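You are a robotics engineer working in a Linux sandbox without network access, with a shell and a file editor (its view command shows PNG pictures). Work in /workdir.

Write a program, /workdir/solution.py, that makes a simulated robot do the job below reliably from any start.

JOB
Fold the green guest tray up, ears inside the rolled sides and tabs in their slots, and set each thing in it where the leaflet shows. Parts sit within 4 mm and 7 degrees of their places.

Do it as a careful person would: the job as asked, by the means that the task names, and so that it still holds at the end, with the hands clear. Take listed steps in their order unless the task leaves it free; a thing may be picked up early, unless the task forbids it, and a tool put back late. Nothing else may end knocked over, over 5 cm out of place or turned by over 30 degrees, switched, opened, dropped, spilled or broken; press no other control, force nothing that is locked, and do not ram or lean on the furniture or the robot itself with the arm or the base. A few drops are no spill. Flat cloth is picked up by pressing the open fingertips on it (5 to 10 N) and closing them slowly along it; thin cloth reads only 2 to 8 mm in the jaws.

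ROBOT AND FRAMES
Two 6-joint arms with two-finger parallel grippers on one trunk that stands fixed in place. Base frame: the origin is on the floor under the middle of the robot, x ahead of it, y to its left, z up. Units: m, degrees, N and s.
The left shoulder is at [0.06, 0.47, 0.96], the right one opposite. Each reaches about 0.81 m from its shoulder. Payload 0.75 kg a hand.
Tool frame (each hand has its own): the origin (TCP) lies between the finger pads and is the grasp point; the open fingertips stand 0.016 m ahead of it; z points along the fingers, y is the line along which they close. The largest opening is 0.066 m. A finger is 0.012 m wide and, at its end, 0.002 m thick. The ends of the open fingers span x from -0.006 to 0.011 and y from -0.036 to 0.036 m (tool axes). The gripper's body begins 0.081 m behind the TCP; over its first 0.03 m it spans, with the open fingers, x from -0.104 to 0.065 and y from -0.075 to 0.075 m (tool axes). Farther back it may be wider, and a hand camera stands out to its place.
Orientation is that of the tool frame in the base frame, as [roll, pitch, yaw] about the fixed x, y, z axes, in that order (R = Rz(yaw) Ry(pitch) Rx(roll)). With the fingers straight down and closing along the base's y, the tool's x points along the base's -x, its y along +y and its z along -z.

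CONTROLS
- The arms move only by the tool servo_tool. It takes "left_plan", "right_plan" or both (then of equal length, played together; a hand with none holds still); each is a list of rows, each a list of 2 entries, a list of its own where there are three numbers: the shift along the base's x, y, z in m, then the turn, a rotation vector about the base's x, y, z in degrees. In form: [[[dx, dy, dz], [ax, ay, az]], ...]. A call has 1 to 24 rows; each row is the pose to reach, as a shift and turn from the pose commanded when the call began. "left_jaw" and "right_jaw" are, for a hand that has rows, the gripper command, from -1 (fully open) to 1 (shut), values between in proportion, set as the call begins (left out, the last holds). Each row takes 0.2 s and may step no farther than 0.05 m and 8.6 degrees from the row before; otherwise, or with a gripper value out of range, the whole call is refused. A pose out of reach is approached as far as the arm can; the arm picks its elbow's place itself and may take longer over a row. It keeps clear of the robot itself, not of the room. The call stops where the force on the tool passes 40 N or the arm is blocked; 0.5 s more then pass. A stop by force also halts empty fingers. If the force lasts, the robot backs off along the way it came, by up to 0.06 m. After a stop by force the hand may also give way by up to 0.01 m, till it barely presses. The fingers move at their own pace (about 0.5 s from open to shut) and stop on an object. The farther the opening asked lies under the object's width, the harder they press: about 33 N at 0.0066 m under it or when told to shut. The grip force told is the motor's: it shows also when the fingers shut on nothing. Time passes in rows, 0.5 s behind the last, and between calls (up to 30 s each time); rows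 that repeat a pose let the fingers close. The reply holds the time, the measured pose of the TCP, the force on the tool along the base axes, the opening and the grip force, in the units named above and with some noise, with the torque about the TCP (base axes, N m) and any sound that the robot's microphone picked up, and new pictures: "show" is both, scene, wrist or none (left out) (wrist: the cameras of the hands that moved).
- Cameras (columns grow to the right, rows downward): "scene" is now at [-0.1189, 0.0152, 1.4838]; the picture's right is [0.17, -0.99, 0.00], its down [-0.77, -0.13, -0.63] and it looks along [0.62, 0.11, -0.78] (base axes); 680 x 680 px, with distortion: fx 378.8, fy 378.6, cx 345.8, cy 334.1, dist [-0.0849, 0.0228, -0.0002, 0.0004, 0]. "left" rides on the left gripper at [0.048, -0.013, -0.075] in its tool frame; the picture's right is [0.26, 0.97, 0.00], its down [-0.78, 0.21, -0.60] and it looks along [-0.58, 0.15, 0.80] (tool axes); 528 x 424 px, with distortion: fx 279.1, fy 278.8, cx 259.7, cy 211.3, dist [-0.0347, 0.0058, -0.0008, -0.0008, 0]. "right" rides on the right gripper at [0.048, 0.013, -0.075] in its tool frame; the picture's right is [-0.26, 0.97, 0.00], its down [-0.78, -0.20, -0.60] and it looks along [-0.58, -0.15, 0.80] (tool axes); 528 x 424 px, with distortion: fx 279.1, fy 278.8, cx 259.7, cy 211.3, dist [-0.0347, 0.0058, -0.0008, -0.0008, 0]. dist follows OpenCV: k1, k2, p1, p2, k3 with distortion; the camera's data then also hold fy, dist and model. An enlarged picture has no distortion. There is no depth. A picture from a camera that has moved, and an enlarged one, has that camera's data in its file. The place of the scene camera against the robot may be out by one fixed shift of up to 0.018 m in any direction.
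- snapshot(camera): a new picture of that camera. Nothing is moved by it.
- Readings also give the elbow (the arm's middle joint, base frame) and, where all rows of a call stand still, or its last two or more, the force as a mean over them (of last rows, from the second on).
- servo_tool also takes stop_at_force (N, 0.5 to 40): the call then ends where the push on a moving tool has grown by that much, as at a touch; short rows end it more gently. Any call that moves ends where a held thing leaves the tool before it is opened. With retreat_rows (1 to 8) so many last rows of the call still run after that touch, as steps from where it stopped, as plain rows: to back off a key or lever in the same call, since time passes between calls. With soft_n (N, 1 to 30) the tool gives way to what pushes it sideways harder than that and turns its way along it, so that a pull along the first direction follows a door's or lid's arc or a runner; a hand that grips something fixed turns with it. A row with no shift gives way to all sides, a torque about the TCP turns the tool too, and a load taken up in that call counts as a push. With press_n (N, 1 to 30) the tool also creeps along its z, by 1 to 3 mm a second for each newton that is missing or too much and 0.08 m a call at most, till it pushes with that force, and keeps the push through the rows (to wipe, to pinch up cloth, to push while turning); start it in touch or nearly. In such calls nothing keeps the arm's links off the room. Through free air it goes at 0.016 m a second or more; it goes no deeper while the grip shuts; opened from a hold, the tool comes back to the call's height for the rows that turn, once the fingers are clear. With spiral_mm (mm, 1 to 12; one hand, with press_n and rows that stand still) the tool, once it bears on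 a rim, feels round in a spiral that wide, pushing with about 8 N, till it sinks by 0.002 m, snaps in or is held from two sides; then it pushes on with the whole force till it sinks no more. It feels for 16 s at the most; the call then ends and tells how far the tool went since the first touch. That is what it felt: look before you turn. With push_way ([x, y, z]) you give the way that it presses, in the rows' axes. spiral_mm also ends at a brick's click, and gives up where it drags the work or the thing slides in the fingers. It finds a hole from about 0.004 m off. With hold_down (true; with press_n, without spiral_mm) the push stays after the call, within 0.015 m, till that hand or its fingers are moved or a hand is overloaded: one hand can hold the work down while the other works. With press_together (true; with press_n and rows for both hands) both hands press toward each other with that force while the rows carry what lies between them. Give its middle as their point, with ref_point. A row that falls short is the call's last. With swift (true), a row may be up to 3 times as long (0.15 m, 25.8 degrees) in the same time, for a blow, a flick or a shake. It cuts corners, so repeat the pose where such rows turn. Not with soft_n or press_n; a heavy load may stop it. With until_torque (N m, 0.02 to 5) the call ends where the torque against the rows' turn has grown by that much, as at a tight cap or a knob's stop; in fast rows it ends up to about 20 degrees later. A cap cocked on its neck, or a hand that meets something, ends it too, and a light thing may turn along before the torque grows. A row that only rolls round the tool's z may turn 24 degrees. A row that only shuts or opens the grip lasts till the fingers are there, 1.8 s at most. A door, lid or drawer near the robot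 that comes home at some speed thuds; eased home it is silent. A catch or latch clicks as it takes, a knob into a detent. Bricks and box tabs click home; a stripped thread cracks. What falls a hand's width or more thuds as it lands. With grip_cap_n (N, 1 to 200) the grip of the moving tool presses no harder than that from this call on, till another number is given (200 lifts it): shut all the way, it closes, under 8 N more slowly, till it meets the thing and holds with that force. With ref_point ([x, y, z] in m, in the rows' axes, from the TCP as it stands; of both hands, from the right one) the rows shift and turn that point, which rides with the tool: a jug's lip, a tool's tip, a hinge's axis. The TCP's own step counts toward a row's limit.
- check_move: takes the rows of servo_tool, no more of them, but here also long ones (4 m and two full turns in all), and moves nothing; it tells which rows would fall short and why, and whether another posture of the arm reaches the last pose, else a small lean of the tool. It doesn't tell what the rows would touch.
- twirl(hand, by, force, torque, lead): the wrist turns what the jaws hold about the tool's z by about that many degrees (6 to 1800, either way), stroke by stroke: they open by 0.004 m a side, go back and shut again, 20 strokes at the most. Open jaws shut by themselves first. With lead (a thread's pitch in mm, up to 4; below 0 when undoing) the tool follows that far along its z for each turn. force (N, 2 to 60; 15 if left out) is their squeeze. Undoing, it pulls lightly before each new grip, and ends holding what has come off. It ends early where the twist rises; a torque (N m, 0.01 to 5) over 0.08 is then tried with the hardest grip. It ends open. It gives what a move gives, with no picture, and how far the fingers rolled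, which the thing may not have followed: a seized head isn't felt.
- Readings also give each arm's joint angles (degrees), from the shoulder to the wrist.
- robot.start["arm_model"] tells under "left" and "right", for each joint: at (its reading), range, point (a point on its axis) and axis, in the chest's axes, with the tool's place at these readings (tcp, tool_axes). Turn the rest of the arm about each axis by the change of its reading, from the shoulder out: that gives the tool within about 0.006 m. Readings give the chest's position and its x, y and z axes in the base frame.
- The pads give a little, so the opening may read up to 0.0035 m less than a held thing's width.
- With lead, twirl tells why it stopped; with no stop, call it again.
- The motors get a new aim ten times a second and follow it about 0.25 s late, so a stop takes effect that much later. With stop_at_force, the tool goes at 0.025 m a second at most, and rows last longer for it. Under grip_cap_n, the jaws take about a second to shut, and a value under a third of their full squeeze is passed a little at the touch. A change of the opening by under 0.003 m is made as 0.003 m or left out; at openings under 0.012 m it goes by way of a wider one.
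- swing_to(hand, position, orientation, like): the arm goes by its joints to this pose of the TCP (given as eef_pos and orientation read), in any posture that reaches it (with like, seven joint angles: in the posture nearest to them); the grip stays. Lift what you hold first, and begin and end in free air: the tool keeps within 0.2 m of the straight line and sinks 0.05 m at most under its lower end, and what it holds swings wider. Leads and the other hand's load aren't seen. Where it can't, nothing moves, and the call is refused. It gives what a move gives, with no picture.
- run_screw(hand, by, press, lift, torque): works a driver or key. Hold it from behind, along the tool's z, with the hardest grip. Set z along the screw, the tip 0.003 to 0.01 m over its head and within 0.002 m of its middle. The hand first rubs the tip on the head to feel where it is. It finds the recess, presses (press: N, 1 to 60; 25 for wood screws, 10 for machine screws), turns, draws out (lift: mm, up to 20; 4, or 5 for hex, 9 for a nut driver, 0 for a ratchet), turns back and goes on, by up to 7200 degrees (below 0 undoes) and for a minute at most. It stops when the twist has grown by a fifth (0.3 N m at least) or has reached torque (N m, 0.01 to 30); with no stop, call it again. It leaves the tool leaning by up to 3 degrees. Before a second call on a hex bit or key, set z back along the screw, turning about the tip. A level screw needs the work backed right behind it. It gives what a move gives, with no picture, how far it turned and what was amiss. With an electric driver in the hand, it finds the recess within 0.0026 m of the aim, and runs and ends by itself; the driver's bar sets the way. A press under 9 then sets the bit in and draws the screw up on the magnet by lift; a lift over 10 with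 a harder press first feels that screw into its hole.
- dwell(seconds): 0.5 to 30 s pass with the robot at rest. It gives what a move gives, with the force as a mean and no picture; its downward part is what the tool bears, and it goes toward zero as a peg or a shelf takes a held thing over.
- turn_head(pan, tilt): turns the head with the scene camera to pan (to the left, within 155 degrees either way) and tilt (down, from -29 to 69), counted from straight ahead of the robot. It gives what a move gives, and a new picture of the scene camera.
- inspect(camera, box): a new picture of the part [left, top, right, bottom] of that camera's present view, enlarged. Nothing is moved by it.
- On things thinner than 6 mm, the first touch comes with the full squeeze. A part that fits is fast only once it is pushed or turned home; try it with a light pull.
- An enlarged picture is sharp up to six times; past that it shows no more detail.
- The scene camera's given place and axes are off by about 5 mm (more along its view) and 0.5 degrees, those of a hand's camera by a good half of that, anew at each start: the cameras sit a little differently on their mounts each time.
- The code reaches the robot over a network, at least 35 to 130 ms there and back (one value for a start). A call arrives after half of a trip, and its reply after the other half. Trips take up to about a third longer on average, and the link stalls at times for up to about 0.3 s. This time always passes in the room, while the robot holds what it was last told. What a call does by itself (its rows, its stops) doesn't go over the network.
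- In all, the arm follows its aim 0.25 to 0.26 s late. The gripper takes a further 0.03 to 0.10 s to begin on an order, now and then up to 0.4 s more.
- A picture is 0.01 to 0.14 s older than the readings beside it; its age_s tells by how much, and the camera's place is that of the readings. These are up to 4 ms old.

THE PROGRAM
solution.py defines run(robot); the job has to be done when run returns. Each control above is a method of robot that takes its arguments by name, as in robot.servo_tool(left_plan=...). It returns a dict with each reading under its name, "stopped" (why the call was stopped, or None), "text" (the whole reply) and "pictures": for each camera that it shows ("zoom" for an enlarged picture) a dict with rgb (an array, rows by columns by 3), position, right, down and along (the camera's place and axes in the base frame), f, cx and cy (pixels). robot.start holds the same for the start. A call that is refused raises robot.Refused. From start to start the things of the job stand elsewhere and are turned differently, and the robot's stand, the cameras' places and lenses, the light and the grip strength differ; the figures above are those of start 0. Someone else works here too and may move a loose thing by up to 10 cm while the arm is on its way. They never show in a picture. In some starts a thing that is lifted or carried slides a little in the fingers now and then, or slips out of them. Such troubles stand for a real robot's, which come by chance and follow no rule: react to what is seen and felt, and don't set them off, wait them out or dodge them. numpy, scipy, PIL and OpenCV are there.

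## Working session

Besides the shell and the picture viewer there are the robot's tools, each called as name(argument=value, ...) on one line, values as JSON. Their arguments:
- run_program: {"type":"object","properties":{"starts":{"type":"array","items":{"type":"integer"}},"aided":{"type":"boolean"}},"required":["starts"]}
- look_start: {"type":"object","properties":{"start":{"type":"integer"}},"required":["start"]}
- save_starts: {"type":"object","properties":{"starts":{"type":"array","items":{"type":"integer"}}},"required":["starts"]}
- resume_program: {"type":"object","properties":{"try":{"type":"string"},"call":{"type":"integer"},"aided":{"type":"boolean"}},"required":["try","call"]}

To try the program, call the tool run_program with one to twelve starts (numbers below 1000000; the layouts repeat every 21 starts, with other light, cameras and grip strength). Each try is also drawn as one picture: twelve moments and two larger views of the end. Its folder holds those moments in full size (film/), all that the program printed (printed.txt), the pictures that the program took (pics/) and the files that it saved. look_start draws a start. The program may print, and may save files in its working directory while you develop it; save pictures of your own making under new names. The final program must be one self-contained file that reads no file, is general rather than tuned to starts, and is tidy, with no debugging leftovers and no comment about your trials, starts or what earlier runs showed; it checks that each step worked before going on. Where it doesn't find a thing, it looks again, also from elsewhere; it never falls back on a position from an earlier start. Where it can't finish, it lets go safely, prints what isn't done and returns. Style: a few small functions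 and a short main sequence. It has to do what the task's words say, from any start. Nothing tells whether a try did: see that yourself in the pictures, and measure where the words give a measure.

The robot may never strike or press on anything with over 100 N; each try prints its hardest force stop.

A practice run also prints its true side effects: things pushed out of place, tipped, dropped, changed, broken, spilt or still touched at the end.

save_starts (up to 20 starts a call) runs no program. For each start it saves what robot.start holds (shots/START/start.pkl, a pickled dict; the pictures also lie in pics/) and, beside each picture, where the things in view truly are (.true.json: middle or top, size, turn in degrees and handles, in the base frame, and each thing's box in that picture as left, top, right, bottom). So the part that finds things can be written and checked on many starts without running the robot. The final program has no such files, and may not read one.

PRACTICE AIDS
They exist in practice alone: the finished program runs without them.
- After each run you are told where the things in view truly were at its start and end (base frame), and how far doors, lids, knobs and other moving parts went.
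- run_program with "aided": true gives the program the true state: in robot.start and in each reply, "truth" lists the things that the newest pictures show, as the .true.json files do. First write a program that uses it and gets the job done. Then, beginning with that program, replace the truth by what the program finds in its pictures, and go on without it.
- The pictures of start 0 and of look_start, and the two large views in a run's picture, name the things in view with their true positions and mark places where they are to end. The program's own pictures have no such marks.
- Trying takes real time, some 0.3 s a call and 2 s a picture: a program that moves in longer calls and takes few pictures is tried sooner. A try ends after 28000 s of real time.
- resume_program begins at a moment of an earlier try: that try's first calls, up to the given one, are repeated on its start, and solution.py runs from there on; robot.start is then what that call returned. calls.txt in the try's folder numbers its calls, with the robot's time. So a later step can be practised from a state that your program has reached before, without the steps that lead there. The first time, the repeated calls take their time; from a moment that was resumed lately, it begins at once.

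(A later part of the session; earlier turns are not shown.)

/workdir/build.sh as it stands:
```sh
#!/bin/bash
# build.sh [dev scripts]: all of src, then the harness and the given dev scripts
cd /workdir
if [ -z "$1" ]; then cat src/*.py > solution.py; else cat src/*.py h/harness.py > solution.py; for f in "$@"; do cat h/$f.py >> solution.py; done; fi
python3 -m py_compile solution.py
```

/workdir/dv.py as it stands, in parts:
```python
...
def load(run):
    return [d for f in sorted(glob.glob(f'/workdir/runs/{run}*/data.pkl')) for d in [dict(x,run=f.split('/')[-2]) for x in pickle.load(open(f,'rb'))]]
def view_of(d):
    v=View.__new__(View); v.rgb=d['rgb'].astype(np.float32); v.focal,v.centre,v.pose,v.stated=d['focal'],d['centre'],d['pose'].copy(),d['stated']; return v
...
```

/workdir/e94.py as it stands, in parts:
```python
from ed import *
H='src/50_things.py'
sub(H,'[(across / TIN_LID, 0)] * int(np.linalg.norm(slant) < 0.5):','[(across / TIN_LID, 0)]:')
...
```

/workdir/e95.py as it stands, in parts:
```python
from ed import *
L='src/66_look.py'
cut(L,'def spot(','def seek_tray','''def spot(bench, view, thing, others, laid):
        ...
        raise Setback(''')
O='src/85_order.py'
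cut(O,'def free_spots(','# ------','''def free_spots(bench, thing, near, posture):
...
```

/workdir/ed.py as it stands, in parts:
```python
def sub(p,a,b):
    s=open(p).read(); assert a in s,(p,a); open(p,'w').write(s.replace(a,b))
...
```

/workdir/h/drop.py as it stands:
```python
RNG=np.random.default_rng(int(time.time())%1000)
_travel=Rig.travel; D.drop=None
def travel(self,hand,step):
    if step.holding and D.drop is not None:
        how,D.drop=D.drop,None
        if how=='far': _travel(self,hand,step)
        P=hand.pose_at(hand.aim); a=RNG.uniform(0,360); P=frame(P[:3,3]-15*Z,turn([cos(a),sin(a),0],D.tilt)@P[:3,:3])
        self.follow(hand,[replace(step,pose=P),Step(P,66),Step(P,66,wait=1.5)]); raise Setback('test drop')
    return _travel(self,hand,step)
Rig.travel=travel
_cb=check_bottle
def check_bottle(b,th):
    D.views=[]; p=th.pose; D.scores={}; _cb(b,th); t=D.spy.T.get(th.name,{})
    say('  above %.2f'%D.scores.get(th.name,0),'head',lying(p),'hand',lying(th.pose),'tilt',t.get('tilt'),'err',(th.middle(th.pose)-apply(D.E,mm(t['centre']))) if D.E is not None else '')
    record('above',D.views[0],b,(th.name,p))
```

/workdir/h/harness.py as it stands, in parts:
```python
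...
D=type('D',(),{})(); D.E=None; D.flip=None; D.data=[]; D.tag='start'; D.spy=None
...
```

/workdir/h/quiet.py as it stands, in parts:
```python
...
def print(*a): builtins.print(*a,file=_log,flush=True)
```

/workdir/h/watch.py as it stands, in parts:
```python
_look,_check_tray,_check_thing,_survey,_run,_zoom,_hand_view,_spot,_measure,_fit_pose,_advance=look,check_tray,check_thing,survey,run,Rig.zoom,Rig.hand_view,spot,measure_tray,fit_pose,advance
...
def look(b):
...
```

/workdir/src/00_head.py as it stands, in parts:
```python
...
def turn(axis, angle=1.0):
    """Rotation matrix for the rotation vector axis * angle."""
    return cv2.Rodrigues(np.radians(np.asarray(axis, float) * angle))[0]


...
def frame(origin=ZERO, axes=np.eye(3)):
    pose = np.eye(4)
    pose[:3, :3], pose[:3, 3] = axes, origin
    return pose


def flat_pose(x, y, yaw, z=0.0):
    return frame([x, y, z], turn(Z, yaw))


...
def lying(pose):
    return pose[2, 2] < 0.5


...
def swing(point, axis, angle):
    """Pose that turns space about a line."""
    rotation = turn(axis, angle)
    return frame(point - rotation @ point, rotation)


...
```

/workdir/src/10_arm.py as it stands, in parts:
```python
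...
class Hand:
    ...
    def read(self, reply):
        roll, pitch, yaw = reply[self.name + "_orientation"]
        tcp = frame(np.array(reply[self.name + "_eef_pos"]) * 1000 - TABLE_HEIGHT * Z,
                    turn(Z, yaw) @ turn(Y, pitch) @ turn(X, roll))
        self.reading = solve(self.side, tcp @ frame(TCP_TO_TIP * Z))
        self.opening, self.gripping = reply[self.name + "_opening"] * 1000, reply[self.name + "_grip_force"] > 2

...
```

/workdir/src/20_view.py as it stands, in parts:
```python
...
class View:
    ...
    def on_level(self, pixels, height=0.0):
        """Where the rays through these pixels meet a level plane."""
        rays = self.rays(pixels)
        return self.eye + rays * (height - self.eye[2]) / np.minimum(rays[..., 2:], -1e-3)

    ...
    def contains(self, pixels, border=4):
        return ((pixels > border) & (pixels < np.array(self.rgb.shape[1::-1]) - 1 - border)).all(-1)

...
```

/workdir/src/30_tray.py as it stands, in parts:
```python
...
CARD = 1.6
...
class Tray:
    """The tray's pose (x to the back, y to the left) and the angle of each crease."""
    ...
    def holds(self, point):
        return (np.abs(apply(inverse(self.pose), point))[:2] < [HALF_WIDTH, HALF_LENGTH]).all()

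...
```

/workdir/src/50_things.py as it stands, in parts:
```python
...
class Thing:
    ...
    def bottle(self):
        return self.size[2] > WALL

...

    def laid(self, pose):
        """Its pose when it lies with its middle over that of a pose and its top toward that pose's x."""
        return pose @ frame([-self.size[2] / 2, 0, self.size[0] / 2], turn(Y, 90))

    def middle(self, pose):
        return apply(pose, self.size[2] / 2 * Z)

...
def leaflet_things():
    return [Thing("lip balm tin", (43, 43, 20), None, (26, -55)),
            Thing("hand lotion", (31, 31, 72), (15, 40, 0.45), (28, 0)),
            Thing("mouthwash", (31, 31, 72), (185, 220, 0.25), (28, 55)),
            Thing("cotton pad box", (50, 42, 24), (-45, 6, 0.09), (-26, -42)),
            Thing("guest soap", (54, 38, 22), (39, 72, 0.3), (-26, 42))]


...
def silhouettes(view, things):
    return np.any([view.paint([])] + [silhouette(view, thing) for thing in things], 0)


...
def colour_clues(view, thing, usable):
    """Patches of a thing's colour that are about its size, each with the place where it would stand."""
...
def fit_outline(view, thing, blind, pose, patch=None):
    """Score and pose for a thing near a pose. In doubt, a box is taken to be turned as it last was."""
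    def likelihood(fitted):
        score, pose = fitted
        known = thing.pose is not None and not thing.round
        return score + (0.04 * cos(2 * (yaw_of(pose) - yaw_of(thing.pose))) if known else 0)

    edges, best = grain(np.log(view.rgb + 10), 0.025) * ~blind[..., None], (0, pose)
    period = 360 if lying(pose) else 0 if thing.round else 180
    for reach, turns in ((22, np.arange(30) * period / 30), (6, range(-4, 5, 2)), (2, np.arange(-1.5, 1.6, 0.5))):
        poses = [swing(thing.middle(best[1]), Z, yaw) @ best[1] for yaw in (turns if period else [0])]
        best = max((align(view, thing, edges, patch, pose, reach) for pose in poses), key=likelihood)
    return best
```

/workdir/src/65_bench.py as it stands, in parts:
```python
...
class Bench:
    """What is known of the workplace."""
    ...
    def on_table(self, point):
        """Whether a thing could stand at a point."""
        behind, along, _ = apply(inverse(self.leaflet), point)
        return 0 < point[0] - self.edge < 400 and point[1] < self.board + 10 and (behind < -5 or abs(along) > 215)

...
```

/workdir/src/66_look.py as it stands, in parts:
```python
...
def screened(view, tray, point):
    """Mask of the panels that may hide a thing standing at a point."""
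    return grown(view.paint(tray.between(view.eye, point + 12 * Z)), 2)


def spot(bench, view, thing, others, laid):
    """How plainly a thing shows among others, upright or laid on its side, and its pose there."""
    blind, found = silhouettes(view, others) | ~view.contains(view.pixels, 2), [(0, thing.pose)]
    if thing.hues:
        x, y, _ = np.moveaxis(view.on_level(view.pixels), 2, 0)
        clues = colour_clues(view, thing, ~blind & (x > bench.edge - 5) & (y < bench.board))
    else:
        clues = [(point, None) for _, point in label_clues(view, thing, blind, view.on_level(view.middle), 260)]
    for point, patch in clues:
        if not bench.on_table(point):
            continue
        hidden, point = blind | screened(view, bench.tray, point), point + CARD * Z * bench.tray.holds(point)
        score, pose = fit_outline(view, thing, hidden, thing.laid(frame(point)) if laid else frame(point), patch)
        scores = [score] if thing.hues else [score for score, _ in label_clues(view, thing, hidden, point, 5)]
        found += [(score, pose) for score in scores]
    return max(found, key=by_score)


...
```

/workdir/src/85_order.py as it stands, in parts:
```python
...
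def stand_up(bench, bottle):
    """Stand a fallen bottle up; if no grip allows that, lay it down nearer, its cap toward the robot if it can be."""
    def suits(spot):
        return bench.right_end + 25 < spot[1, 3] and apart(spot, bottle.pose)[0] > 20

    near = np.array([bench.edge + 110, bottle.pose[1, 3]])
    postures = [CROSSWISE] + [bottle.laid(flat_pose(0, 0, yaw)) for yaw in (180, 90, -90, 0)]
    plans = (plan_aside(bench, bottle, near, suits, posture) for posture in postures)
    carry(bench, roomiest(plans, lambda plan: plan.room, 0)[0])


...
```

View /workdir/pics/m.png

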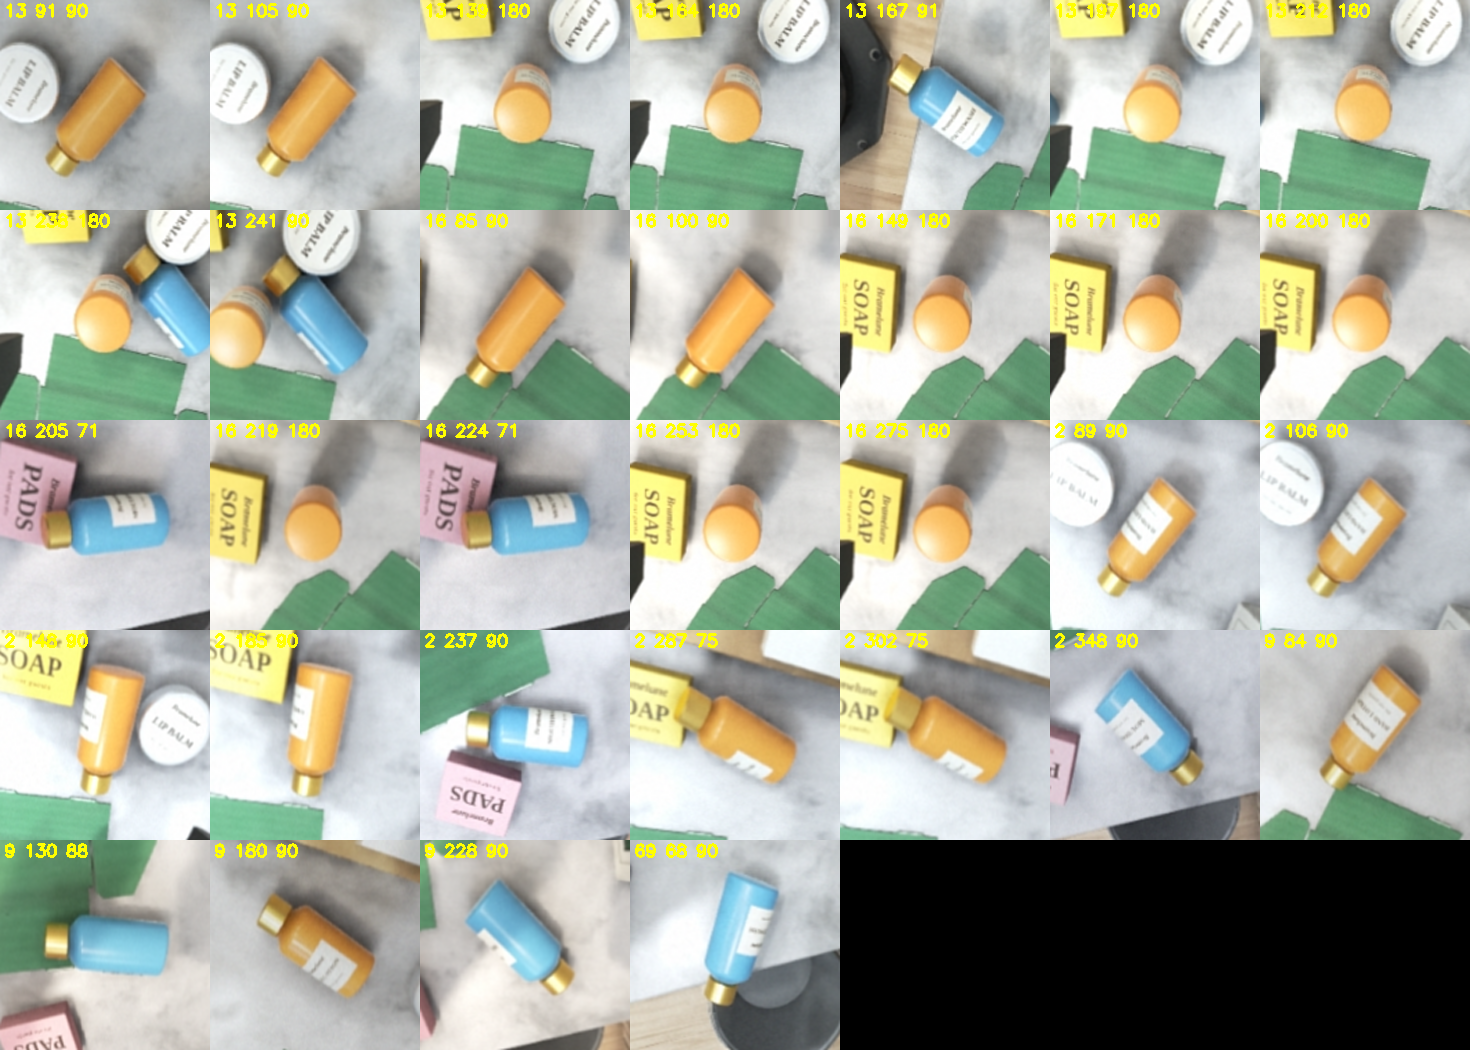

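```bash
cd /workdir && cat ed.py && cp -r src src_bak_1035 && python3 - <<'E'
exec(open('ed.py').read())
sub('src/50_things.py',"""    period = 360 if lying(pose) else 0 if thing.round else 180
    for reach, turns in ((22, np.arange(30) * period / 30), (6, range(-4, 5, 2)), (2, np.arange(-1.5, 1.6, 0.5))):
        poses = [swing(thing.middle(best[1]), Z, yaw) @ best[1] for yaw in (turns if period else [0])]
""","""    for reach, turns in ((22, range(-90, 90, 6)), (6, range(-4, 5, 2)), (2, np.arange(-1.5, 1.6, 0.5))):
        turns = [0] if thing.round and not lying(pose) else turns
        poses = [swing(thing.middle(best[1]), Z, yaw) @ best[1] for yaw in turns]
""")
sub('src/66_look.py',"""    for point, patch in clues:
        if not bench.on_table(point):
            continue
        hidden, point = blind | screened(view, bench.tray, point), point + CARD * Z * bench.tray.holds(point)
        score, pose = fit_outline(view, thing, hidden, thing.laid(frame(point)) if laid else frame(point), patch)
""","""    for (point, patch), posture in product(clues, [thing.laid(0), thing.laid(180)] if laid else [frame()]):
        if not bench.on_table(point):
            continue
        hidden, point = blind | screened(view, bench.tray, point), point + CARD * Z * bench.tray.holds(point)
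        score, pose = fit_outline(view, thing, hidden, frame(point) @ posture, patch)
""")
sub('src/50_things.py','''    def laid(self, pose):
        """Its pose when it lies with its middle over that of a pose and its top toward that pose's x."""
        return pose @ frame([-self.size[2] / 2, 0, self.size[0] / 2], turn(Y, 90))
''','''    def laid(self, azimuth):
        """Its pose when it lies with its middle over the origin and its top toward an azimuth."""
        return flat_pose(0, 0, azimuth) @ frame([-self.size[2] / 2, 0, self.size[0] / 2], turn(Y, 90))
''')
sub('src/85_order.py',"[bottle.laid(flat_pose(0, 0, yaw)) for yaw in (180, 90, -90, 0)]","[bottle.laid(azimuth) for azimuth in (180, 90, -90, 0)]")
E
cat > t82.py <<'E'
exec(open('dv.py').read())
from multiprocessing import Pool
class B: pass
def one(d):
    name,p=d['extra']; ths=leaflet_things()
    for t in ths: t.pose=d['believed'][t.name]
    th=[t for t in ths if t.name==name][0]; v=view_of(d)
    b=Bench(None,Tray(*d['belief']),ths,*d['room']); others=[o for o in ths if o.bottle and o is not th]
    blind=silhouettes(v,others)|~v.contains(v.pixels,2); x,y,_=np.moveaxis(v.on_level(v.pixels),2,0); R=[]
    for posture in (frame(),th.laid(0),th.laid(180)):
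        r=[(0,th.pose)]
        for point,patch in colour_clues(v,th,~blind&(x>b.edge-5)&(y<b.board)):
            if b.on_table(point): r.append(fit_outline(v,th,blind|screened(v,b.tray,point),frame(point)@posture,patch))
        R.append(max(r,key=by_score))
    T=d['things'][name]; c=T[:3,3]+36*Z
    return '%s %d tilt %d '%(d['run'][4:],d['n'],d['tilts'][name])+' | '.join('%.2f e%.0f'%(s,np.linalg.norm((th.middle(P)-c)[:2])) for s,P in R)
if __name__=='__main__':
  with Pool(2) as p: print('\n'.join(p.map(one,[d for r in sys.argv[1:] for d in load(r) if d['kind']=='above'])))
E
time OMP_NUM_THREADS=1 python3 t82.py 077 076
```

```text
def sub(p,a,b):
    s=open(p).read(); assert a in s,(p,a); open(p,'w').write(s.replace(a,b))
def cut(p,a,b,new):
    s=open(p).read(); i=s.index(a); j=s.index(b,i+1) if b else len(s); open(p,'w').write(s[:i]+new+s[j:])
start13 91 tilt 90 0.08 e24 | 0.58 e15 | 0.65 e2
start13 105 tilt 90 0.08 e24 | 0.58 e15 | 0.63 e2
start13 139 tilt 180 0.32 e5 | 0.25 e4 | 0.17 e19
start13 164 tilt 180 0.33 e5 | 0.25 e4 | 0.20 e18
start13 167 tilt 91 0.13 e13 | 0.46 e19 | 0.71 e1
start13 197 tilt 180 0.38 e4 | 0.25 e9 | 0.25 e4
start13 212 tilt 180 0.35 e4 | 0.23 e25 | 0.21 e15
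start13 238 tilt 180 0.34 e5 | 0.24 e22 | 0.21 e17
start13 241 tilt 90 0.09 e14 | 0.41 e19 | 0.63 e1
start16 85 tilt 90 0.09 e22 | 0.54 e14 | 0.66 e0
start16 100 tilt 90 0.10 e22 | 0.53 e14 | 0.66 e0
start16 149 tilt 180 0.36 e4 | 0.26 e6 | 0.19 e16
start16 154 tilt 0 0.55 e2 | 0.28 e11 | 0.30 e7
start16 171 tilt 180 0.36 e5 | 0.27 e5 | 0.19 e1
start16 200 tilt 180 0.37 e5 | 0.29 e5 | 0.21 e1
start16 205 tilt 71 0.09 e6 | 0.48 e20 | 0.54 e4
start16 219 tilt 180 0.35 e4 | 0.30 e9 | 0.28 e10
start16 224 tilt 71 0.09 e6 | 0.48 e19 | 0.59 e4
start16 253 tilt 180 0.37 e5 | 0.28 e5 | 0.18 e10
start16 275 tilt 180 0.36 e5 | 0.27 e5 | 0.27 e10
start2 89 tilt 90 0.09 e3 | 0.56 e15 | 0.68 e1
start2 106 tilt 90 0.07 e3 | 0.53 e16 | 0.69 e2
start2 148 tilt 90 0.08 e30 | 0.56 e1 | 0.38 e17
start2 185 tilt 90 0.09 e5 | 0.62 e2 | 0.44 e19
start2 237 tilt 90 0.06 e12 | 0.39 e16 | 0.59 e2
start2 287 tilt 75 0.08 e6 | 0.42 e22 | 0.66 e3
start2 302 tilt 75 0.07 e6 | 0.43 e22 | 0.69 e3
start2 348 tilt 90 0.09 e5 | 0.49 e2 | 0.32 e17
start9 84 tilt 90 0.36 e35 | 0.47 e15 | 0.57 e2
start9 130 tilt 88 0.03 e3 | 0.46 e16 | 0.71 e3
start9 180 tilt 90 0.12 e11 | 0.33 e3 | 0.69 e2
start9 228 tilt 90 0.10 e6 | 0.52 e3 | 0.37 e19
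start69 68 tilt 90 0.10 e20 | 0.41 e18 | 0.54 e3
start69 122 tilt 0 0.55 e1 | 0.35 e12 | 0.34 e4
real	0m33.338s
user	1m1.220s
sys	0m0.991s
```

```bash
cd /workdir && for f in runs/06[5-9]*/log.txt runs/07[0-3]*/log.txt runs/074*/printed.txt; do n=$(grep -c 'Setback' $f); [ $n -gt 0 ] && echo "$f: $(grep Setback $f | cut -c10-70 | sort | uniq -c | tr -s ' ' | tr '\n' ';')"; done; ls -d runs/06[5-9]* runs/07[0-4]* | wc -l; ls runs/071_start*/ -d; cat runs/074_start69/printed.txt
```

```text
runs/067_start13/log.txt:  5 the tray is not where it was;
runs/067_start18/log.txt:  5 the tray is not where it was;
runs/067_start9/log.txt:  3 the leaflet does not show;
runs/068_start11/log.txt:  1 the guest soap is not in the hand; 1 the mouthwash is not where it was;
runs/068_start13/log.txt:  1 the cotton pad box is not where it was;
runs/068_start4/log.txt:  1 the mouthwash is not where it was;
runs/068_start7/log.txt:  1 the guest soap is not in the hand;
runs/068_start9/log.txt:  1 the lip balm tin is not where it was; 1 the mouthwash is not where it was;
runs/069_start21/log.txt:  1 the hand lotion is not where it was; 1 the lip balm tin is not where it was;
runs/069_start22/log.txt:  1 the cotton pad box is not where it was; 1 the hand lotion is not where it was;
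runs/069_start31/log.txt:  3 the pictures of the blank do not agree;
runs/069_start33/log.txt:  1 the lip balm tin is not where it was;
runs/069_start39/log.txt:  1 stopped in row 18 (right hand): the held thing left the tool;; 1 the lip balm tin is not where it was;
runs/069_start40/log.txt:  1 the hand lotion is not where it was; 1 the lip balm tin is not where it was; 1 the mouthwash is not where it was;
runs/071_start40/log.txt:  1 the hand lotion is not where it was;
runs/071_start47/log.txt:  1 the cotton pad box is not where it was;
runs/074_start63/printed.txt:  1 the guest soap is not where it was; 1 the hand lotion is not where it was;
runs/074_start69/printed.txt:  1 stopped in row 10 (right hand): the held thing left the tool;;
runs/074_start76/printed.txt:  2 the cotton pad box is not in the hand; 3 the cotton pad box is not where it was;
51
runs/071_start31/
runs/071_start40/
runs/071_start44/
runs/071_start45/
runs/071_start47/
runs/071_start48/
runs/071_start50/
runs/071_start55/
runs/071_start57/
runs/071_start59/
Setback: stopped in row 10 (right hand): the held thing left the tool; the commanded pose is now the measured one
Not done: folding and filling the tray (not to be found: mouthwash).
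```

```bash
cd /workdir && for s in 44 48 57; do grep '> carry' runs/071_start$s/log.txt | tail -6; ls runs/071_start$s/ck*.pkl | tail -30 | xargs -n1 basename | tr '\n' ' '; echo; done; cat src/35_state.py; sed -n 1,60p src/30_tray.py
```

```text
404|1034 > carry lip balm tin (444.2 -52.4 90.3) r6 r
431|1095 > carry hand lotion (445.9 2.7 90.3) r8 l
463|1158 > carry mouthwash (445.6 57.6 90.3) r7 r
494|1225 > carry cotton pad box (392.2 -39.6 90.2) r8 r
517|1278 > carry cotton pad box (392.1 -39.6 90.2) r8 r
539|1330 > carry guest soap (391.8 44.4 90.2) r8 l
ck112.pkl ck135.pkl ck156.pkl ck179.pkl ck200.pkl ck226.pkl ck254.pkl ck275.pkl ck296.pkl ck329.pkl ck345.pkl ck379.pkl ck404.pkl ck431.pkl ck463.pkl ck494.pkl ck517.pkl ck539.pkl ck564.pkl ck62.pkl ck76.pkl ck98.pkl 
392|1011 > carry hand lotion (388.7 -11.9 89.1) r7 l
426|1093 > carry hand lotion (388.8 -11.9 89.1) r7 l
455|1155 > carry mouthwash (389.6 43.1 89.1) r8 r
479|1216 > carry mouthwash (389.7 43.1 89.1) r8 l
510|1278 > carry cotton pad box (334.2 -53.0 89.1) r8 r
532|1330 > carry guest soap (335.5 31.0 89.1) r8 l
ck114.pkl ck142.pkl ck166.pkl ck190.pkl ck215.pkl ck239.pkl ck260.pkl ck283.pkl ck301.pkl ck334.pkl ck364.pkl ck392.pkl ck426.pkl ck455.pkl ck479.pkl ck510.pkl ck532.pkl ck556.pkl ck56.pkl ck69.pkl ck95.pkl 
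483|1170 > carry hand lotion (419.1 -25.2 89.5) r8 l
510|1231 > carry hand lotion (419.2 -25.2 89.5) r8 r
539|1290 > carry mouthwash (419.6 29.8 89.5) r7 r
569|1369 > carry cotton pad box (364.8 -66.8 89.5) r8 r
594|1421 > carry guest soap (365.5 17.2 89.5) r8 l
619|1473 > carry guest soap (365.4 17.2 89.5) r8 l
ck111.pkl ck126.pkl ck153.pkl ck180.pkl ck208.pkl ck232.pkl ck261.pkl ck282.pkl ck302.pkl ck323.pkl ck358.pkl ck393.pkl ck423.pkl ck453.pkl ck483.pkl ck510.pkl ck539.pkl ck569.pkl ck594.pkl ck619.pkl ck62.pkl ck644.pkl ck72.pkl ck85.pkl 
# ---------------------------------------------------------------- how the tray lies and how far it is folded

# The angles at which a panel may come to rest, and the stages of an end's three panels as they are rolled.
AT_REST = {"wall": range(0, 101, 4), "ear": range(-36, 101, 4), "outer": range(0, 69, 4)}
ROLL = np.array([[0, 0, 0], [36, 1, 1], [45, 15, 10], [51, 59, 33], [89.5, 89, 91.5]])


def fit_pose(tray, sight, gates):
    """Shift and turn the tray onto the borders seen; returns the share of them that it meets."""
    camera, start, spread = sight[0].pose, tray.pose, gates[0] / np.array([3, 3, 8])
    numbers, shares = fit(lambda numbers: [(camera, start @ flat_pose(*numbers))], [sight], ZERO, spread, gates)
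    tray.pose = start @ flat_pose(*numbers)
    return shares[0]


def fit_angles(tray, view, seen, hidden, coarse):
    """Set each crease to the angle at which the most of the tray's outline is borne out by the borders seen."""
    def likeness(change):
        points, tangents, outwards = replace(tray, angles=tray.angles | change).outline(view)
        pixels, across = draw(view, (apply(tray.pose, points), tangents @ axes.T, outwards @ axes.T))
        drawn = np.c_[pixels, 3 * across][view.contains(pixels) & ~view.sample(hidden, pixels, 0)]
        misses = tree.query(drawn, distance_upper_bound=9)[0]
        crowding = np.exp(-(cKDTree(drawn).query(drawn, 12)[0] / 3.5)**2).sum(1)    # edges in line count as one
        return ((np.exp(-(misses / (3.5 if coarse else 2))**2) - 0.3) / crowding).sum()

    tree, axes = cKDTree(np.c_[seen[0], 3 * seen[1]]), tray.pose[:3, :3]
    for name in sorted(PANELS, key=lambda name: (name[0] != "outer", name[0] != "wall")):
        if name[0] == "ear" and tray.rolled(name[2]) > 100 or name[0] == "wall" and tray.finished:
            tray.angles = tray.angles | {name: 89.5}
            continue
        if name[0] not in AT_REST or name[0] == "ear" and tray.angles["wall", name[1]] < STANDING:
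            continue
        angles = AT_REST[name[0]] if coarse else tray.angles[name] + np.arange(-3, 4)
        changes = [{}] + [{name: angle} for angle in angles]
        if coarse and name[0] == "outer":
            states = np.vstack([np.linspace(start, end, 7)[1:] for start, end in zip(ROLL, ROLL[1:])])
            changes += [dict(zip(product(("outer", "top", "inner"), name[1:]), state)) for state in states]
        tray.angles = tray.angles | max(changes, key=lambda change: likeness(change) - bool(change))


def printed_wall(view, tray):
    """Which long wall bears the name in light letters, judging by the outside of the front one."""
    face = list(product(-HALF_WIDTH - np.arange(12, 30), range(-45, 46), [0]))
    red = view.sample(view.rgb[..., 0], view.project(apply(tray.pose @ tray.placed(("wall", FRONT)), face)))
    return FRONT if (red > 1.4 * np.median(red) + 5).mean() > 0.16 else BACK


def measure_tray(view, tray, things):
    """Find the tray's pose and angles anew; returns the share of the green borders that they explain."""
    def sight():
        return card_sight(view, tray, 40, hidden)

    hidden = silhouettes(view, things)
    fit_pose(tray, sight(), (40, 25, 15, 9, 5, 3))
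    for coarse in (True, True, False):
        fit_angles(tray, view, sight()[1], hidden, coarse)
        share = fit_pose(tray, sight(), (6, 3, 2))
    tray.printed = printed_wall(view, tray)
    return share


# ---------------------------------------------------------------- the tray

CARD = 1.6
HALF_WIDTH, HALF_LENGTH, WALL = 56.0, 105.9, 42.1
EAR_CREASE, END_FLAP = 103.5, 87.1
FRONT, BACK, LEFT, RIGHT = -1, 1, 1, -1
CREASED = 9.0               # from this angle on a fingertip gets under a long wall
STANDING = 58.0             # from this angle on a long wall can be gripped
UPRIGHT = 83.0              # from this angle on its ears lie low enough for an end to roll over them


@dataclass
class Panel:
    """A panel as it lies in the flat blank, and the crease that joins it to its parent."""
    parent: object
    pivot: tuple
    axis: np.ndarray
    corners: np.ndarray


def blank_panels():
    def flat(corners, face=1, side=1):
        return np.array([[x * face, y * side, CARD / 2] for x, y in corners])

    def strip(near, far, near_half, far_half, side):
        return flat([(-near_half, near), (near_half, near), (far_half, far), (-far_half, far)], side=side)

    panels = {"base": Panel(None, (0, 0), Z, strip(-105.9, 105.9, 56, 56, 1))}
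    for face in (FRONT, BACK):
        corners = flat([(56, -103.5), (98.2, -103.5), (98.2, 103.5), (56, 103.5)], face)
        panels["wall", face] = Panel("base", (56 * face, 0), -face * Y, corners)
    for face, side in product((FRONT, BACK), (LEFT, RIGHT)):
        corners = flat([(58, 103.5), (96.5, 103.5), (94.4, 130), (81.1, 155.2), (62, 155.2)], face, side)
        panels["ear", face, side] = Panel(("wall", face), (0, EAR_CREASE * side), side * X, corners)
    for side in (LEFT, RIGHT):
        panels["outer", side] = Panel("base", (0, 105.9 * side), side * X, strip(105.9, 147.9, 56.4, 56.4, side))
        panels["top", side] = Panel(("outer", side), (0, 147.9 * side), side * X, strip(147.9, 152.6, 55.4, 55.4, side))
        panels["inner", side] = Panel(("top", side), (0, 152.6 * side), side * X,
                                      strip(152.6, 193, 53.4, 50.7, side))
    return panels


PANELS = blank_panels()
SLOTS = [np.array([[x * face, y * side, CARD] for x, y in ((17.6, 99.3), (41.3, 99.3), (41.3, 102.8), (17.6, 102.8))])
         for face, side in product((FRONT, BACK), (LEFT, RIGHT))]


def rim(corners, spacing=3.0):
    """Points along a polygon's edges, with the edges' directions and the way out of the polygon."""
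    points, tangents, outwards = [], [], []
    for start, end in zip(corners, np.roll(corners, -1, 0)):
        count = int(np.linalg.norm(end - start) / spacing) + 1
        tangent, away = unit(end - start), start - corners.mean(0)
        points.append(start + np.outer((np.arange(count) + 0.5) / count, end - start))
        tangents.append([tangent] * count)
        outwards.append([unit(away - tangent * (away @ tangent))] * count)
    return np.vstack(points), np.vstack(tangents), np.vstack(outwards)


def joined(outlines):
```

```bash
cd /workdir && cat > h/drop2.py <<'E'
RESUME=['071_start44/ck463','071_start48/ck392','071_start57/ck569']
_adv=advance; _carry=carry; D.dropped={}
def carry(b,plan):
    n=plan.thing.name
    if n not in D.dropped and len(D.dropped)<2 and b.tray.holds(plan.goal[:3,3]): D.dropped[n]=1; D.drop='far'; D.tilt=25 if plan.thing.bottle else 12
    return _carry(b,plan)
def advance(b):
    D.steps=getattr(D,'steps',0)+1
    if D.steps>16: look(b); raise Enough
    return _advance(b)
E
python3 - <<'E'
s=open('/workdir/h/drop.py').read()
open('/workdir/h/drop.py','w').write(s.replace("int(time.time())%1000","int(time.time()*1000)%100000"))
E
./build.sh watch drop drop2 quiet
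```

```text
(no output)
```

resume_program(try="071_start44", call=463, aided=true)

```text
start 44: the program ran to its end; ended at 1637 s after 180 calls; force stops 0; side effects: none; picture: runs/078_start44/film.png
truly, at the start (base frame, m): green guest tray middle [0.465, -0.042, 0.741], turned -83.0 degrees; mouthwash middle [0.572, -0.307, 0.776], turned 107.0 degrees; hand lotion middle [0.568, 0.231, 0.776], turned -153.0 degrees; guest soap middle [0.426, 0.232, 0.751], turned 4.0 degrees; cotton pad box middle [0.477, -0.285, 0.752], turned 148.0 degrees; lip balm tin middle [0.505, 0.22, 0.75], turned -16.0 degrees; green guest tray left front ear middle [0.374, 0.075, 0.741], turned to -0.0 degrees (shut 90.0, open 0.0); green guest tray front wall middle [0.388, -0.052, 0.741], turned to -0.0 degrees (shut 90.0, open 0.0); green guest tray right front ear middle [0.406, -0.178, 0.741], turned to 0.0 degrees (shut 90.0, open 0.0); green guest tray left inner wall middle [0.443, 0.13, 0.741], turned to -0.0 degrees (shut 90.0, open 0.0); green guest tray left wall top middle [0.446, 0.107, 0.741], turned to -0.0 degrees (shut 90.0, open 0.0); green guest tray left outer wall middle [0.449, 0.084, 0.741], turned to 0.0 degrees (shut 90.0, open 0.0); green guest tray right outer wall middle [0.481, -0.168, 0.741], turned to 0.0 degrees (shut 90.0, open 0.0); small trim ring middle [0.422, 0.319, 0.754], turned -90.0 degrees; green guest tray right wall top middle [0.484, -0.191, 0.741], turned to -0.0 degrees (shut 90.0, open 0.0); green guest tray right inner wall middle [0.487, -0.214, 0.741], turned to -0.0 degrees (shut 90.0, open 0.0)
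truly, at the end (base frame, m): green guest tray middle [0.417, 0.003, 0.741], turned -90.0 degrees; mouthwash middle [0.445, 0.058, 0.778], turned 48.0 degrees; hand lotion middle [0.444, 0.003, 0.778], turned -63.0 degrees; guest soap middle [0.391, 0.045, 0.753], turned 88.0 degrees; cotton pad box middle [0.391, -0.039, 0.754], turned 90.0 degrees; lip balm tin middle [0.443, -0.053, 0.752], turned -46.0 degrees; large flush button middle [0.422, 0.465, 0.761], turned -90.0 degrees; small flush button middle [0.422, 0.392, 0.761], turned -90.0 degrees; small trim ring middle [0.422, 0.319, 0.754], turned -90.0 degrees; cover plate middle [0.546, 0.381, 0.767], turned -90.0 degrees; back plate middle [0.522, 0.615, 0.769], turned -90.0 degrees; flush plate board middle [0.552, 0.605, 0.749], turned -90.0 degrees; flush plate leaflet middle [0.684, 0.545, 0.897], turned -90.0 degrees; green guest tray left wall top middle [0.418, 0.106, 0.783], turned to 89.6 degrees (shut 90.0, open 0.0); green guest tray left front ear middle [0.385, 0.106, 0.761], turned to 89.5 degrees (shut 90.0, open 0.0); green guest tray right wall top middle [0.416, -0.101, 0.783], turned to 91.5 degrees (shut 90.0, open 0.0)
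truly, parts that move: green guest tray left front ear turns from 90 (shut) to 0 (open) degrees: -0 at the start, -26.7 to 164.9 on the way, 89.5 at the end; green guest tray front wall turns from 90 (shut) to 0 (open) degrees: -0 at the start, -0 to 148.2 on the way, 89.4 at the end; green guest tray right front ear turns from 90 (shut) to 0 (open) degrees: 0 at the start, -26.7 to 164.4 on the way, 89.5 at the end; green guest tray left inner wall turns from 90 (shut) to 0 (open) degrees: -0 at the start, -0 to 104.9 on the way, 90.1 at the end; green guest tray left wall top turns from 90 (shut) to 0 (open) degrees: -0 at the start, -0 to 101.6 on the way, 89.6 at the end; green guest tray left outer wall turns from 90 (shut) to 0 (open) degrees: 0 at the start, -0.1 to 89.6 on the way, 89.3 at the end; green guest tray right outer wall turns from 90 (shut) to 0 (open) degrees: 0 at the start, 0 to 89.7 on the way, 89.4 at the end; green guest tray right wall top turns from 90 (shut) to 0 (open) degrees: -0 at the start, -0 to 101.3 on the way, 91.5 at the end
```

```bash
cd /workdir; cat runs/078_start44/log.txt | sed 's/\( [0-9]\+\)\{12\} p-\?1//' | cut -c1-240
```

```text
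/workdir/runs/071_start44/ck463.pkl
467|1162   look (418.0 2.5 0.3) sh [0.75] sc 0.61 0.63 0.56 0.72 0.91 10s err (0.0 0.6 -0.3)
467|1162 > carry mouthwash (445.7 57.7 90.3) r7 r
474|1186   thing check 0.39 right corr [-0.2  0.7] err [-2.   0.7]
Setback: test drop
497|1248   above 0.71 head True hand True tilt 90 err [0.7 0.5 0.1]
497|1248   look (418.8 2.9 -0.1) sh [0.73] sc 0.71 18s err (-0.2 -0.0 -0.8) [mouthwash off [29.5 22.1 36.1] tilt 90] mouthwash lying [-0.8 -0.6  0. ]
497|1248     mouthwash seen (11.1 4.9 127.1) true (-11.0 34.0 0.0)
497|1248 > carry mouthwash (452.5 146.5 90.0) r2 l
503|1290   thing check 0.79 left corr [-0.4  0.8] err [29.1 23. ]
522|1338   look (418.8 2.9 -0.1) sh [0.75] sc 0.58 0.62 0.57 0.72 0.92 10s err (-0.2 0.0 -0.8)
522|1338 > carry mouthwash (446.9 57.8 89.9) r8 l
529|1360   thing check 0.58 left corr [0.8 1. ] err [1.5 0.2]
537|1373   tray check 0.66 corr (0.9 0.0 -0.2) err (0.8 0.0 -1.0)
552|1398   look (418.9 2.9 -0.2) sh [0.74] sc 0.64 0.60 0.54 0.72 0.91 9s err (-0.1 -0.0 -0.8)
552|1398     mouthwash seen (0.1 -2.5 -0.0) true (0.0 -3.0 0.0)
552|1398 > carry mouthwash (447.0 57.8 89.8) r8 l
559|1421   thing check 0.84 left corr [-0.5  0.1] err [-0.3 -0.2]
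577|1455   look (418.9 2.9 -0.2) sh [0.74] sc 0.65 0.60 0.54 0.72 0.91 10s err (-0.1 0.0 -0.8)
577|1455     mouthwash seen (0.0 -0.1 0.0) true (0.0 0.0 0.0)
577|1455 > carry cotton pad box (392.8 -39.1 89.8) r8 r
581|1477   thing check 0.57 right corr [-0.  -0.6] err [-2.2 -0. ]
Setback: test drop
600|1527   look (418.8 2.9 -0.2) sh [0.68] sc 0.65 0.61 0.59 0.72 0.92 10s err (-0.1 0.0 -0.8)
600|1527     cotton pad box seen (-1.0 -2.4 -1.8) true (-1.0 -3.0 -2.0)
600|1527 > carry cotton pad box (392.7 -39.0 89.8) r8 r
605|1549   thing check 0.55 right corr [2.1 0.1] err [0.8 0.4]
624|1586   look (418.8 2.9 -0.2) sh [0.73] sc 0.64 0.61 0.58 0.72 0.92 9s err (-0.2 0.0 -0.8)
624|1586     cotton pad box seen (0.0 -0.1 -0.3) true (0.0 0.0 0.0)
624|1586 > carry guest soap (392.9 45.0 89.8) r8 l
627|1602   thing check 0.76 left corr [1.1 1.1] err [2.5 0.9]
633|1618   tray check 0.98 corr (0.8 0.6 -0.1) err (0.7 0.6 -0.9)
642|1635   look (418.6 2.9 -0.1) sh [0.74] sc 0.64 0.61 0.57 0.52 0.92 12s err (-0.4 -0.0 -0.8)
642|1635     guest soap seen (0.1 0.2 -0.4) true (0.0 0.0 -2.0)
The tray is folded and filled.
642|1635 end
```

resume_program(try="071_start48", call=392, aided=true)

```text
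start 48: the program ran to its end; ended at 1702 s after 266 calls; force stops 0; side effects: none; picture: runs/079_start48/film.png
truly, at the start (base frame, m): green guest tray middle [0.401, -0.031, 0.741], turned -100.0 degrees; mouthwash middle [0.418, -0.287, 0.776], turned 80.0 degrees; hand lotion middle [0.544, 0.204, 0.776], turned 80.0 degrees; guest soap middle [0.332, 0.22, 0.751], turned -89.0 degrees; cotton pad box middle [0.313, -0.269, 0.752], turned 47.0 degrees; lip balm tin middle [0.272, 0.233, 0.75], turned 176.0 degrees; green guest tray left front ear middle [0.348, 0.107, 0.741], turned to -0.0 degrees (shut 90.0, open 0.0); green guest tray left outer wall middle [0.423, 0.094, 0.741], turned to 0.0 degrees (shut 90.0, open 0.0); green guest tray left wall top middle [0.427, 0.117, 0.741], turned to -0.0 degrees (shut 90.0, open 0.0); green guest tray right front ear middle [0.305, -0.144, 0.741], turned to 0.0 degrees (shut 90.0, open 0.0); green guest tray left inner wall middle [0.43, 0.139, 0.741], turned to -0.0 degrees (shut 90.0, open 0.0); green guest tray front wall middle [0.325, -0.018, 0.741], turned to -0.0 degrees (shut 90.0, open 0.0); green guest tray right outer wall middle [0.379, -0.156, 0.741], turned to 0.0 degrees (shut 90.0, open 0.0); green guest tray right wall top middle [0.376, -0.179, 0.741], turned to -0.0 degrees (shut 90.0, open 0.0); green guest tray right inner wall middle [0.372, -0.202, 0.741], turned to -0.0 degrees (shut 90.0, open 0.0); green guest tray left back ear middle [0.497, 0.081, 0.741], turned to 0.0 degrees (shut 90.0, open 0.0)
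truly, at the end (base frame, m): green guest tray middle [0.36, -0.01, 0.741], turned -91.0 degrees; mouthwash middle [0.388, 0.045, 0.778], turned -170.0 degrees; hand lotion middle [0.388, -0.009, 0.778], turned -109.0 degrees; guest soap middle [0.334, 0.033, 0.753], turned -91.0 degrees; cotton pad box middle [0.335, -0.051, 0.754], turned 89.0 degrees; lip balm tin middle [0.386, -0.065, 0.752], turned -20.0 degrees; large flush button middle [0.322, 0.465, 0.761], turned -90.0 degrees; small flush button middle [0.322, 0.392, 0.761], turned -90.0 degrees; cover plate middle [0.446, 0.381, 0.767], turned -90.0 degrees; small trim ring middle [0.322, 0.319, 0.754], turned -90.0 degrees; back plate middle [0.422, 0.615, 0.769], turned -90.0 degrees; flush plate leaflet middle [0.584, 0.545, 0.897], turned -90.0 degrees; flush plate board middle [0.452, 0.605, 0.749], turned -90.0 degrees; green guest tray right wall top middle [0.358, -0.113, 0.783], turned to 89.2 degrees (shut 90.0, open 0.0); green guest tray right outer wall middle [0.358, -0.116, 0.762], turned to 89.4 degrees (shut 90.0, open 0.0); green guest tray right front ear middle [0.326, -0.113, 0.76], turned to 89.5 degrees (shut 90.0, open 0.0)
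truly, parts that move: green guest tray left front ear turns from 90 (shut) to 0 (open) degrees: -0 at the start, -35.4 to 163.9 on the way, 89.5 at the end; green guest tray left outer wall turns from 90 (shut) to 0 (open) degrees: 0 at the start, -0.1 to 89.8 on the way, 89.4 at the end; green guest tray left wall top turns from 90 (shut) to 0 (open) degrees: -0 at the start, -0 to 101.3 on the way, 88.7 at the end; green guest tray right front ear turns from 90 (shut) to 0 (open) degrees: 0 at the start, -35.4 to 163.2 on the way, 89.5 at the end; green guest tray left inner wall turns from 90 (shut) to 0 (open) degrees: -0 at the start, -0 to 110 on the way, 91.2 at the end; green guest tray front wall turns from 90 (shut) to 0 (open) degrees: -0 at the start, -0 to 151.1 on the way, 90.2 at the end; green guest tray right outer wall turns from 90 (shut) to 0 (open) degrees: 0 at the start, 0 to 89.7 on the way, 89.4 at the end; green guest tray right wall top turns from 90 (shut) to 0 (open) degrees: -0 at the start, -0 to 102.1 on the way, 89.2 at the end
```

```bash
cd /workdir; cat runs/079_start48/log.txt | sed 's/\( [0-9]\+\)\{12\} p-\?1//' | cut -c1-240
```

```text
/workdir/runs/071_start48/ck392.pkl
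396|1016   look (360.7 -11.4 -0.9) sh [0.75] sc 0.56 0.55 0.64 0.73 0.90 8s err (-0.1 1.0 0.2)
396|1016 > carry hand lotion (388.7 -11.9 89.1) r7 l
404|1040   thing check 0.38 left corr [ 0.6 -0. ] err [ 1.  -1.2]
Setback: test drop
429|1116   above 0.71 head True hand True tilt 90 err [-1.1  0.9  0.1]
429|1116   look (360.8 -11.4 -0.9) sh [0.68] sc 0.71 17s err (-0.1 1.0 0.2) [hand lotion off [-34.   15.5  36.1] tilt 90] hand lotion lying [ 0.9 -0.4  0. ]
429|1116     hand lotion seen (54.2 44.7 -113.1) true (40.3 10.7 -0.0)
429|1116 > carry hand lotion (452.0 -7.0 90.0) r2 r
435|1157   thing check 0.78 right corr [-0.2 -0. ] err [-34.3  15.5]
457|1202   look (360.8 -11.4 -0.9) sh [0.75] sc 0.56 0.49 0.64 0.72 0.90 7s err (-0.1 1.0 0.2)
457|1202 > carry hand lotion (388.8 -11.9 89.1) r8 l
462|1219   thing check 0.55 left corr [0.5 0.3] err [-1.3  0.8]
470|1232   tray check 0.77 corr (-0.3 -0.1 0.4) err (-0.4 0.8 0.6)
486|1256   look (360.8 -11.4 -0.9) sh [0.75] sc 0.56 0.64 0.63 0.72 0.90 7s err (-0.1 1.0 0.2)
486|1256     hand lotion seen (-0.9 -0.3 -0.0) true (-0.5 -0.0 0.0)
486|1256 > carry mouthwash (389.6 43.1 89.1) r8 r
492|1277   thing check 0.61 right corr [-0.  -0.5] err [-1.5  0. ]
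Setback: test drop
513|1337   above 0.70 head True hand True tilt 90 err [-0.4  0.2  0.1]
513|1337   look (360.9 -11.4 -0.9) sh [0.72] sc 0.70 17s err (0.0 1.0 0.1) [mouthwash off [-23.5  27.7  36.1] tilt 90] mouthwash lying [ 0.6 -0.8  0. ]
513|1337     mouthwash seen (11.7 28.6 -139.1) true (-14.6 4.7 0.0)
513|1337 > carry mouthwash (398.0 143.0 180.0) r3 l
517|1354   thing check 0.63 left corr [0.4 0.2] err [-23.2  28. ]
542|1420   above 0.69 head True hand True tilt 90 err [0.1 0.3 0.5]
542|1420   look (361.5 -11.3 -1.0) sh [0.74] sc 0.69 12s err (-0.4 1.1 0.0) [mouthwash off [36.1  0.6 36.5] tilt 90] mouthwash lying [-1. -0.  0.]
542|1420 > carry mouthwash (362.0 143.0 90.0) r6 l
548|1437   thing check 0.52 left corr [-0.5  0.1] err [35.6  0.7]
564|1475   look (361.5 -11.3 -1.0) sh [0.74] sc 0.55 0.63 0.65 0.72 0.90 8s err (-0.4 1.1 0.0)
564|1475 > carry hand lotion (389.5 -11.8 89.0) r7 l
571|1499   thing check 0.65 left corr [-1.   0.5] err [-1.8  0.7]
590|1536   look (361.5 -11.3 -1.0) sh [0.74] sc 0.54 0.63 0.63 0.72 0.90 9s err (-0.4 1.1 0.0)
590|1536     hand lotion seen (0.5 0.3 -0.0) true (1.5 0.0 0.0)
590|1536 > carry mouthwash (390.5 43.2 89.0) r8 l
595|1556   thing check 0.57 left corr [0.2 0.4] err [-0.3  0.9]
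600|1566   tray check 0.60 corr (-1.5 -0.1 -0.2) err (-1.9 1.0 -0.2)
611|1588   look (361.5 -11.3 -1.1) sh [0.73] sc 0.68 0.65 0.64 0.73 0.90 8s err (-0.4 1.1 -0.0)
611|1588     mouthwash seen (-0.3 1.3 0.0) true (0.5 1.0 -0.0)
611|1588 > carry cotton pad box (334.7 -52.8 88.9) r8 r
616|1606   thing check 0.69 right corr [ 0.4 -0.8] err [-0.9  0.5]
623|1621   tray check 0.85 corr (0.7 -1.0 -0.3) err (0.3 0.1 -0.3)
634|1639   look (361.5 -11.3 -1.1) sh [0.72] sc 0.67 0.64 0.63 0.73 0.91 9s err (-0.4 1.1 -0.0)
634|1639     cotton pad box seen (0.2 -0.5 -0.4) true (0.6 -1.7 0.0)
634|1639 > carry guest soap (336.3 31.2 88.9) r8 l
638|1660   thing check 0.57 left corr [2.  0.8] err [2.2 0.5]
647|1678   tray check 0.56 corr (0.7 -0.1 -0.3) err (0.3 1.0 -0.3)
657|1700   look (361.5 -11.3 -1.1) sh [0.72] sc 0.66 0.63 0.67 0.59 0.91 14s err (-0.4 1.1 -0.0)
657|1700     guest soap seen (-0.0 1.4 0.6) true (0.5 0.7 0.0)
The tray is folded and filled.
657|1700 end
```

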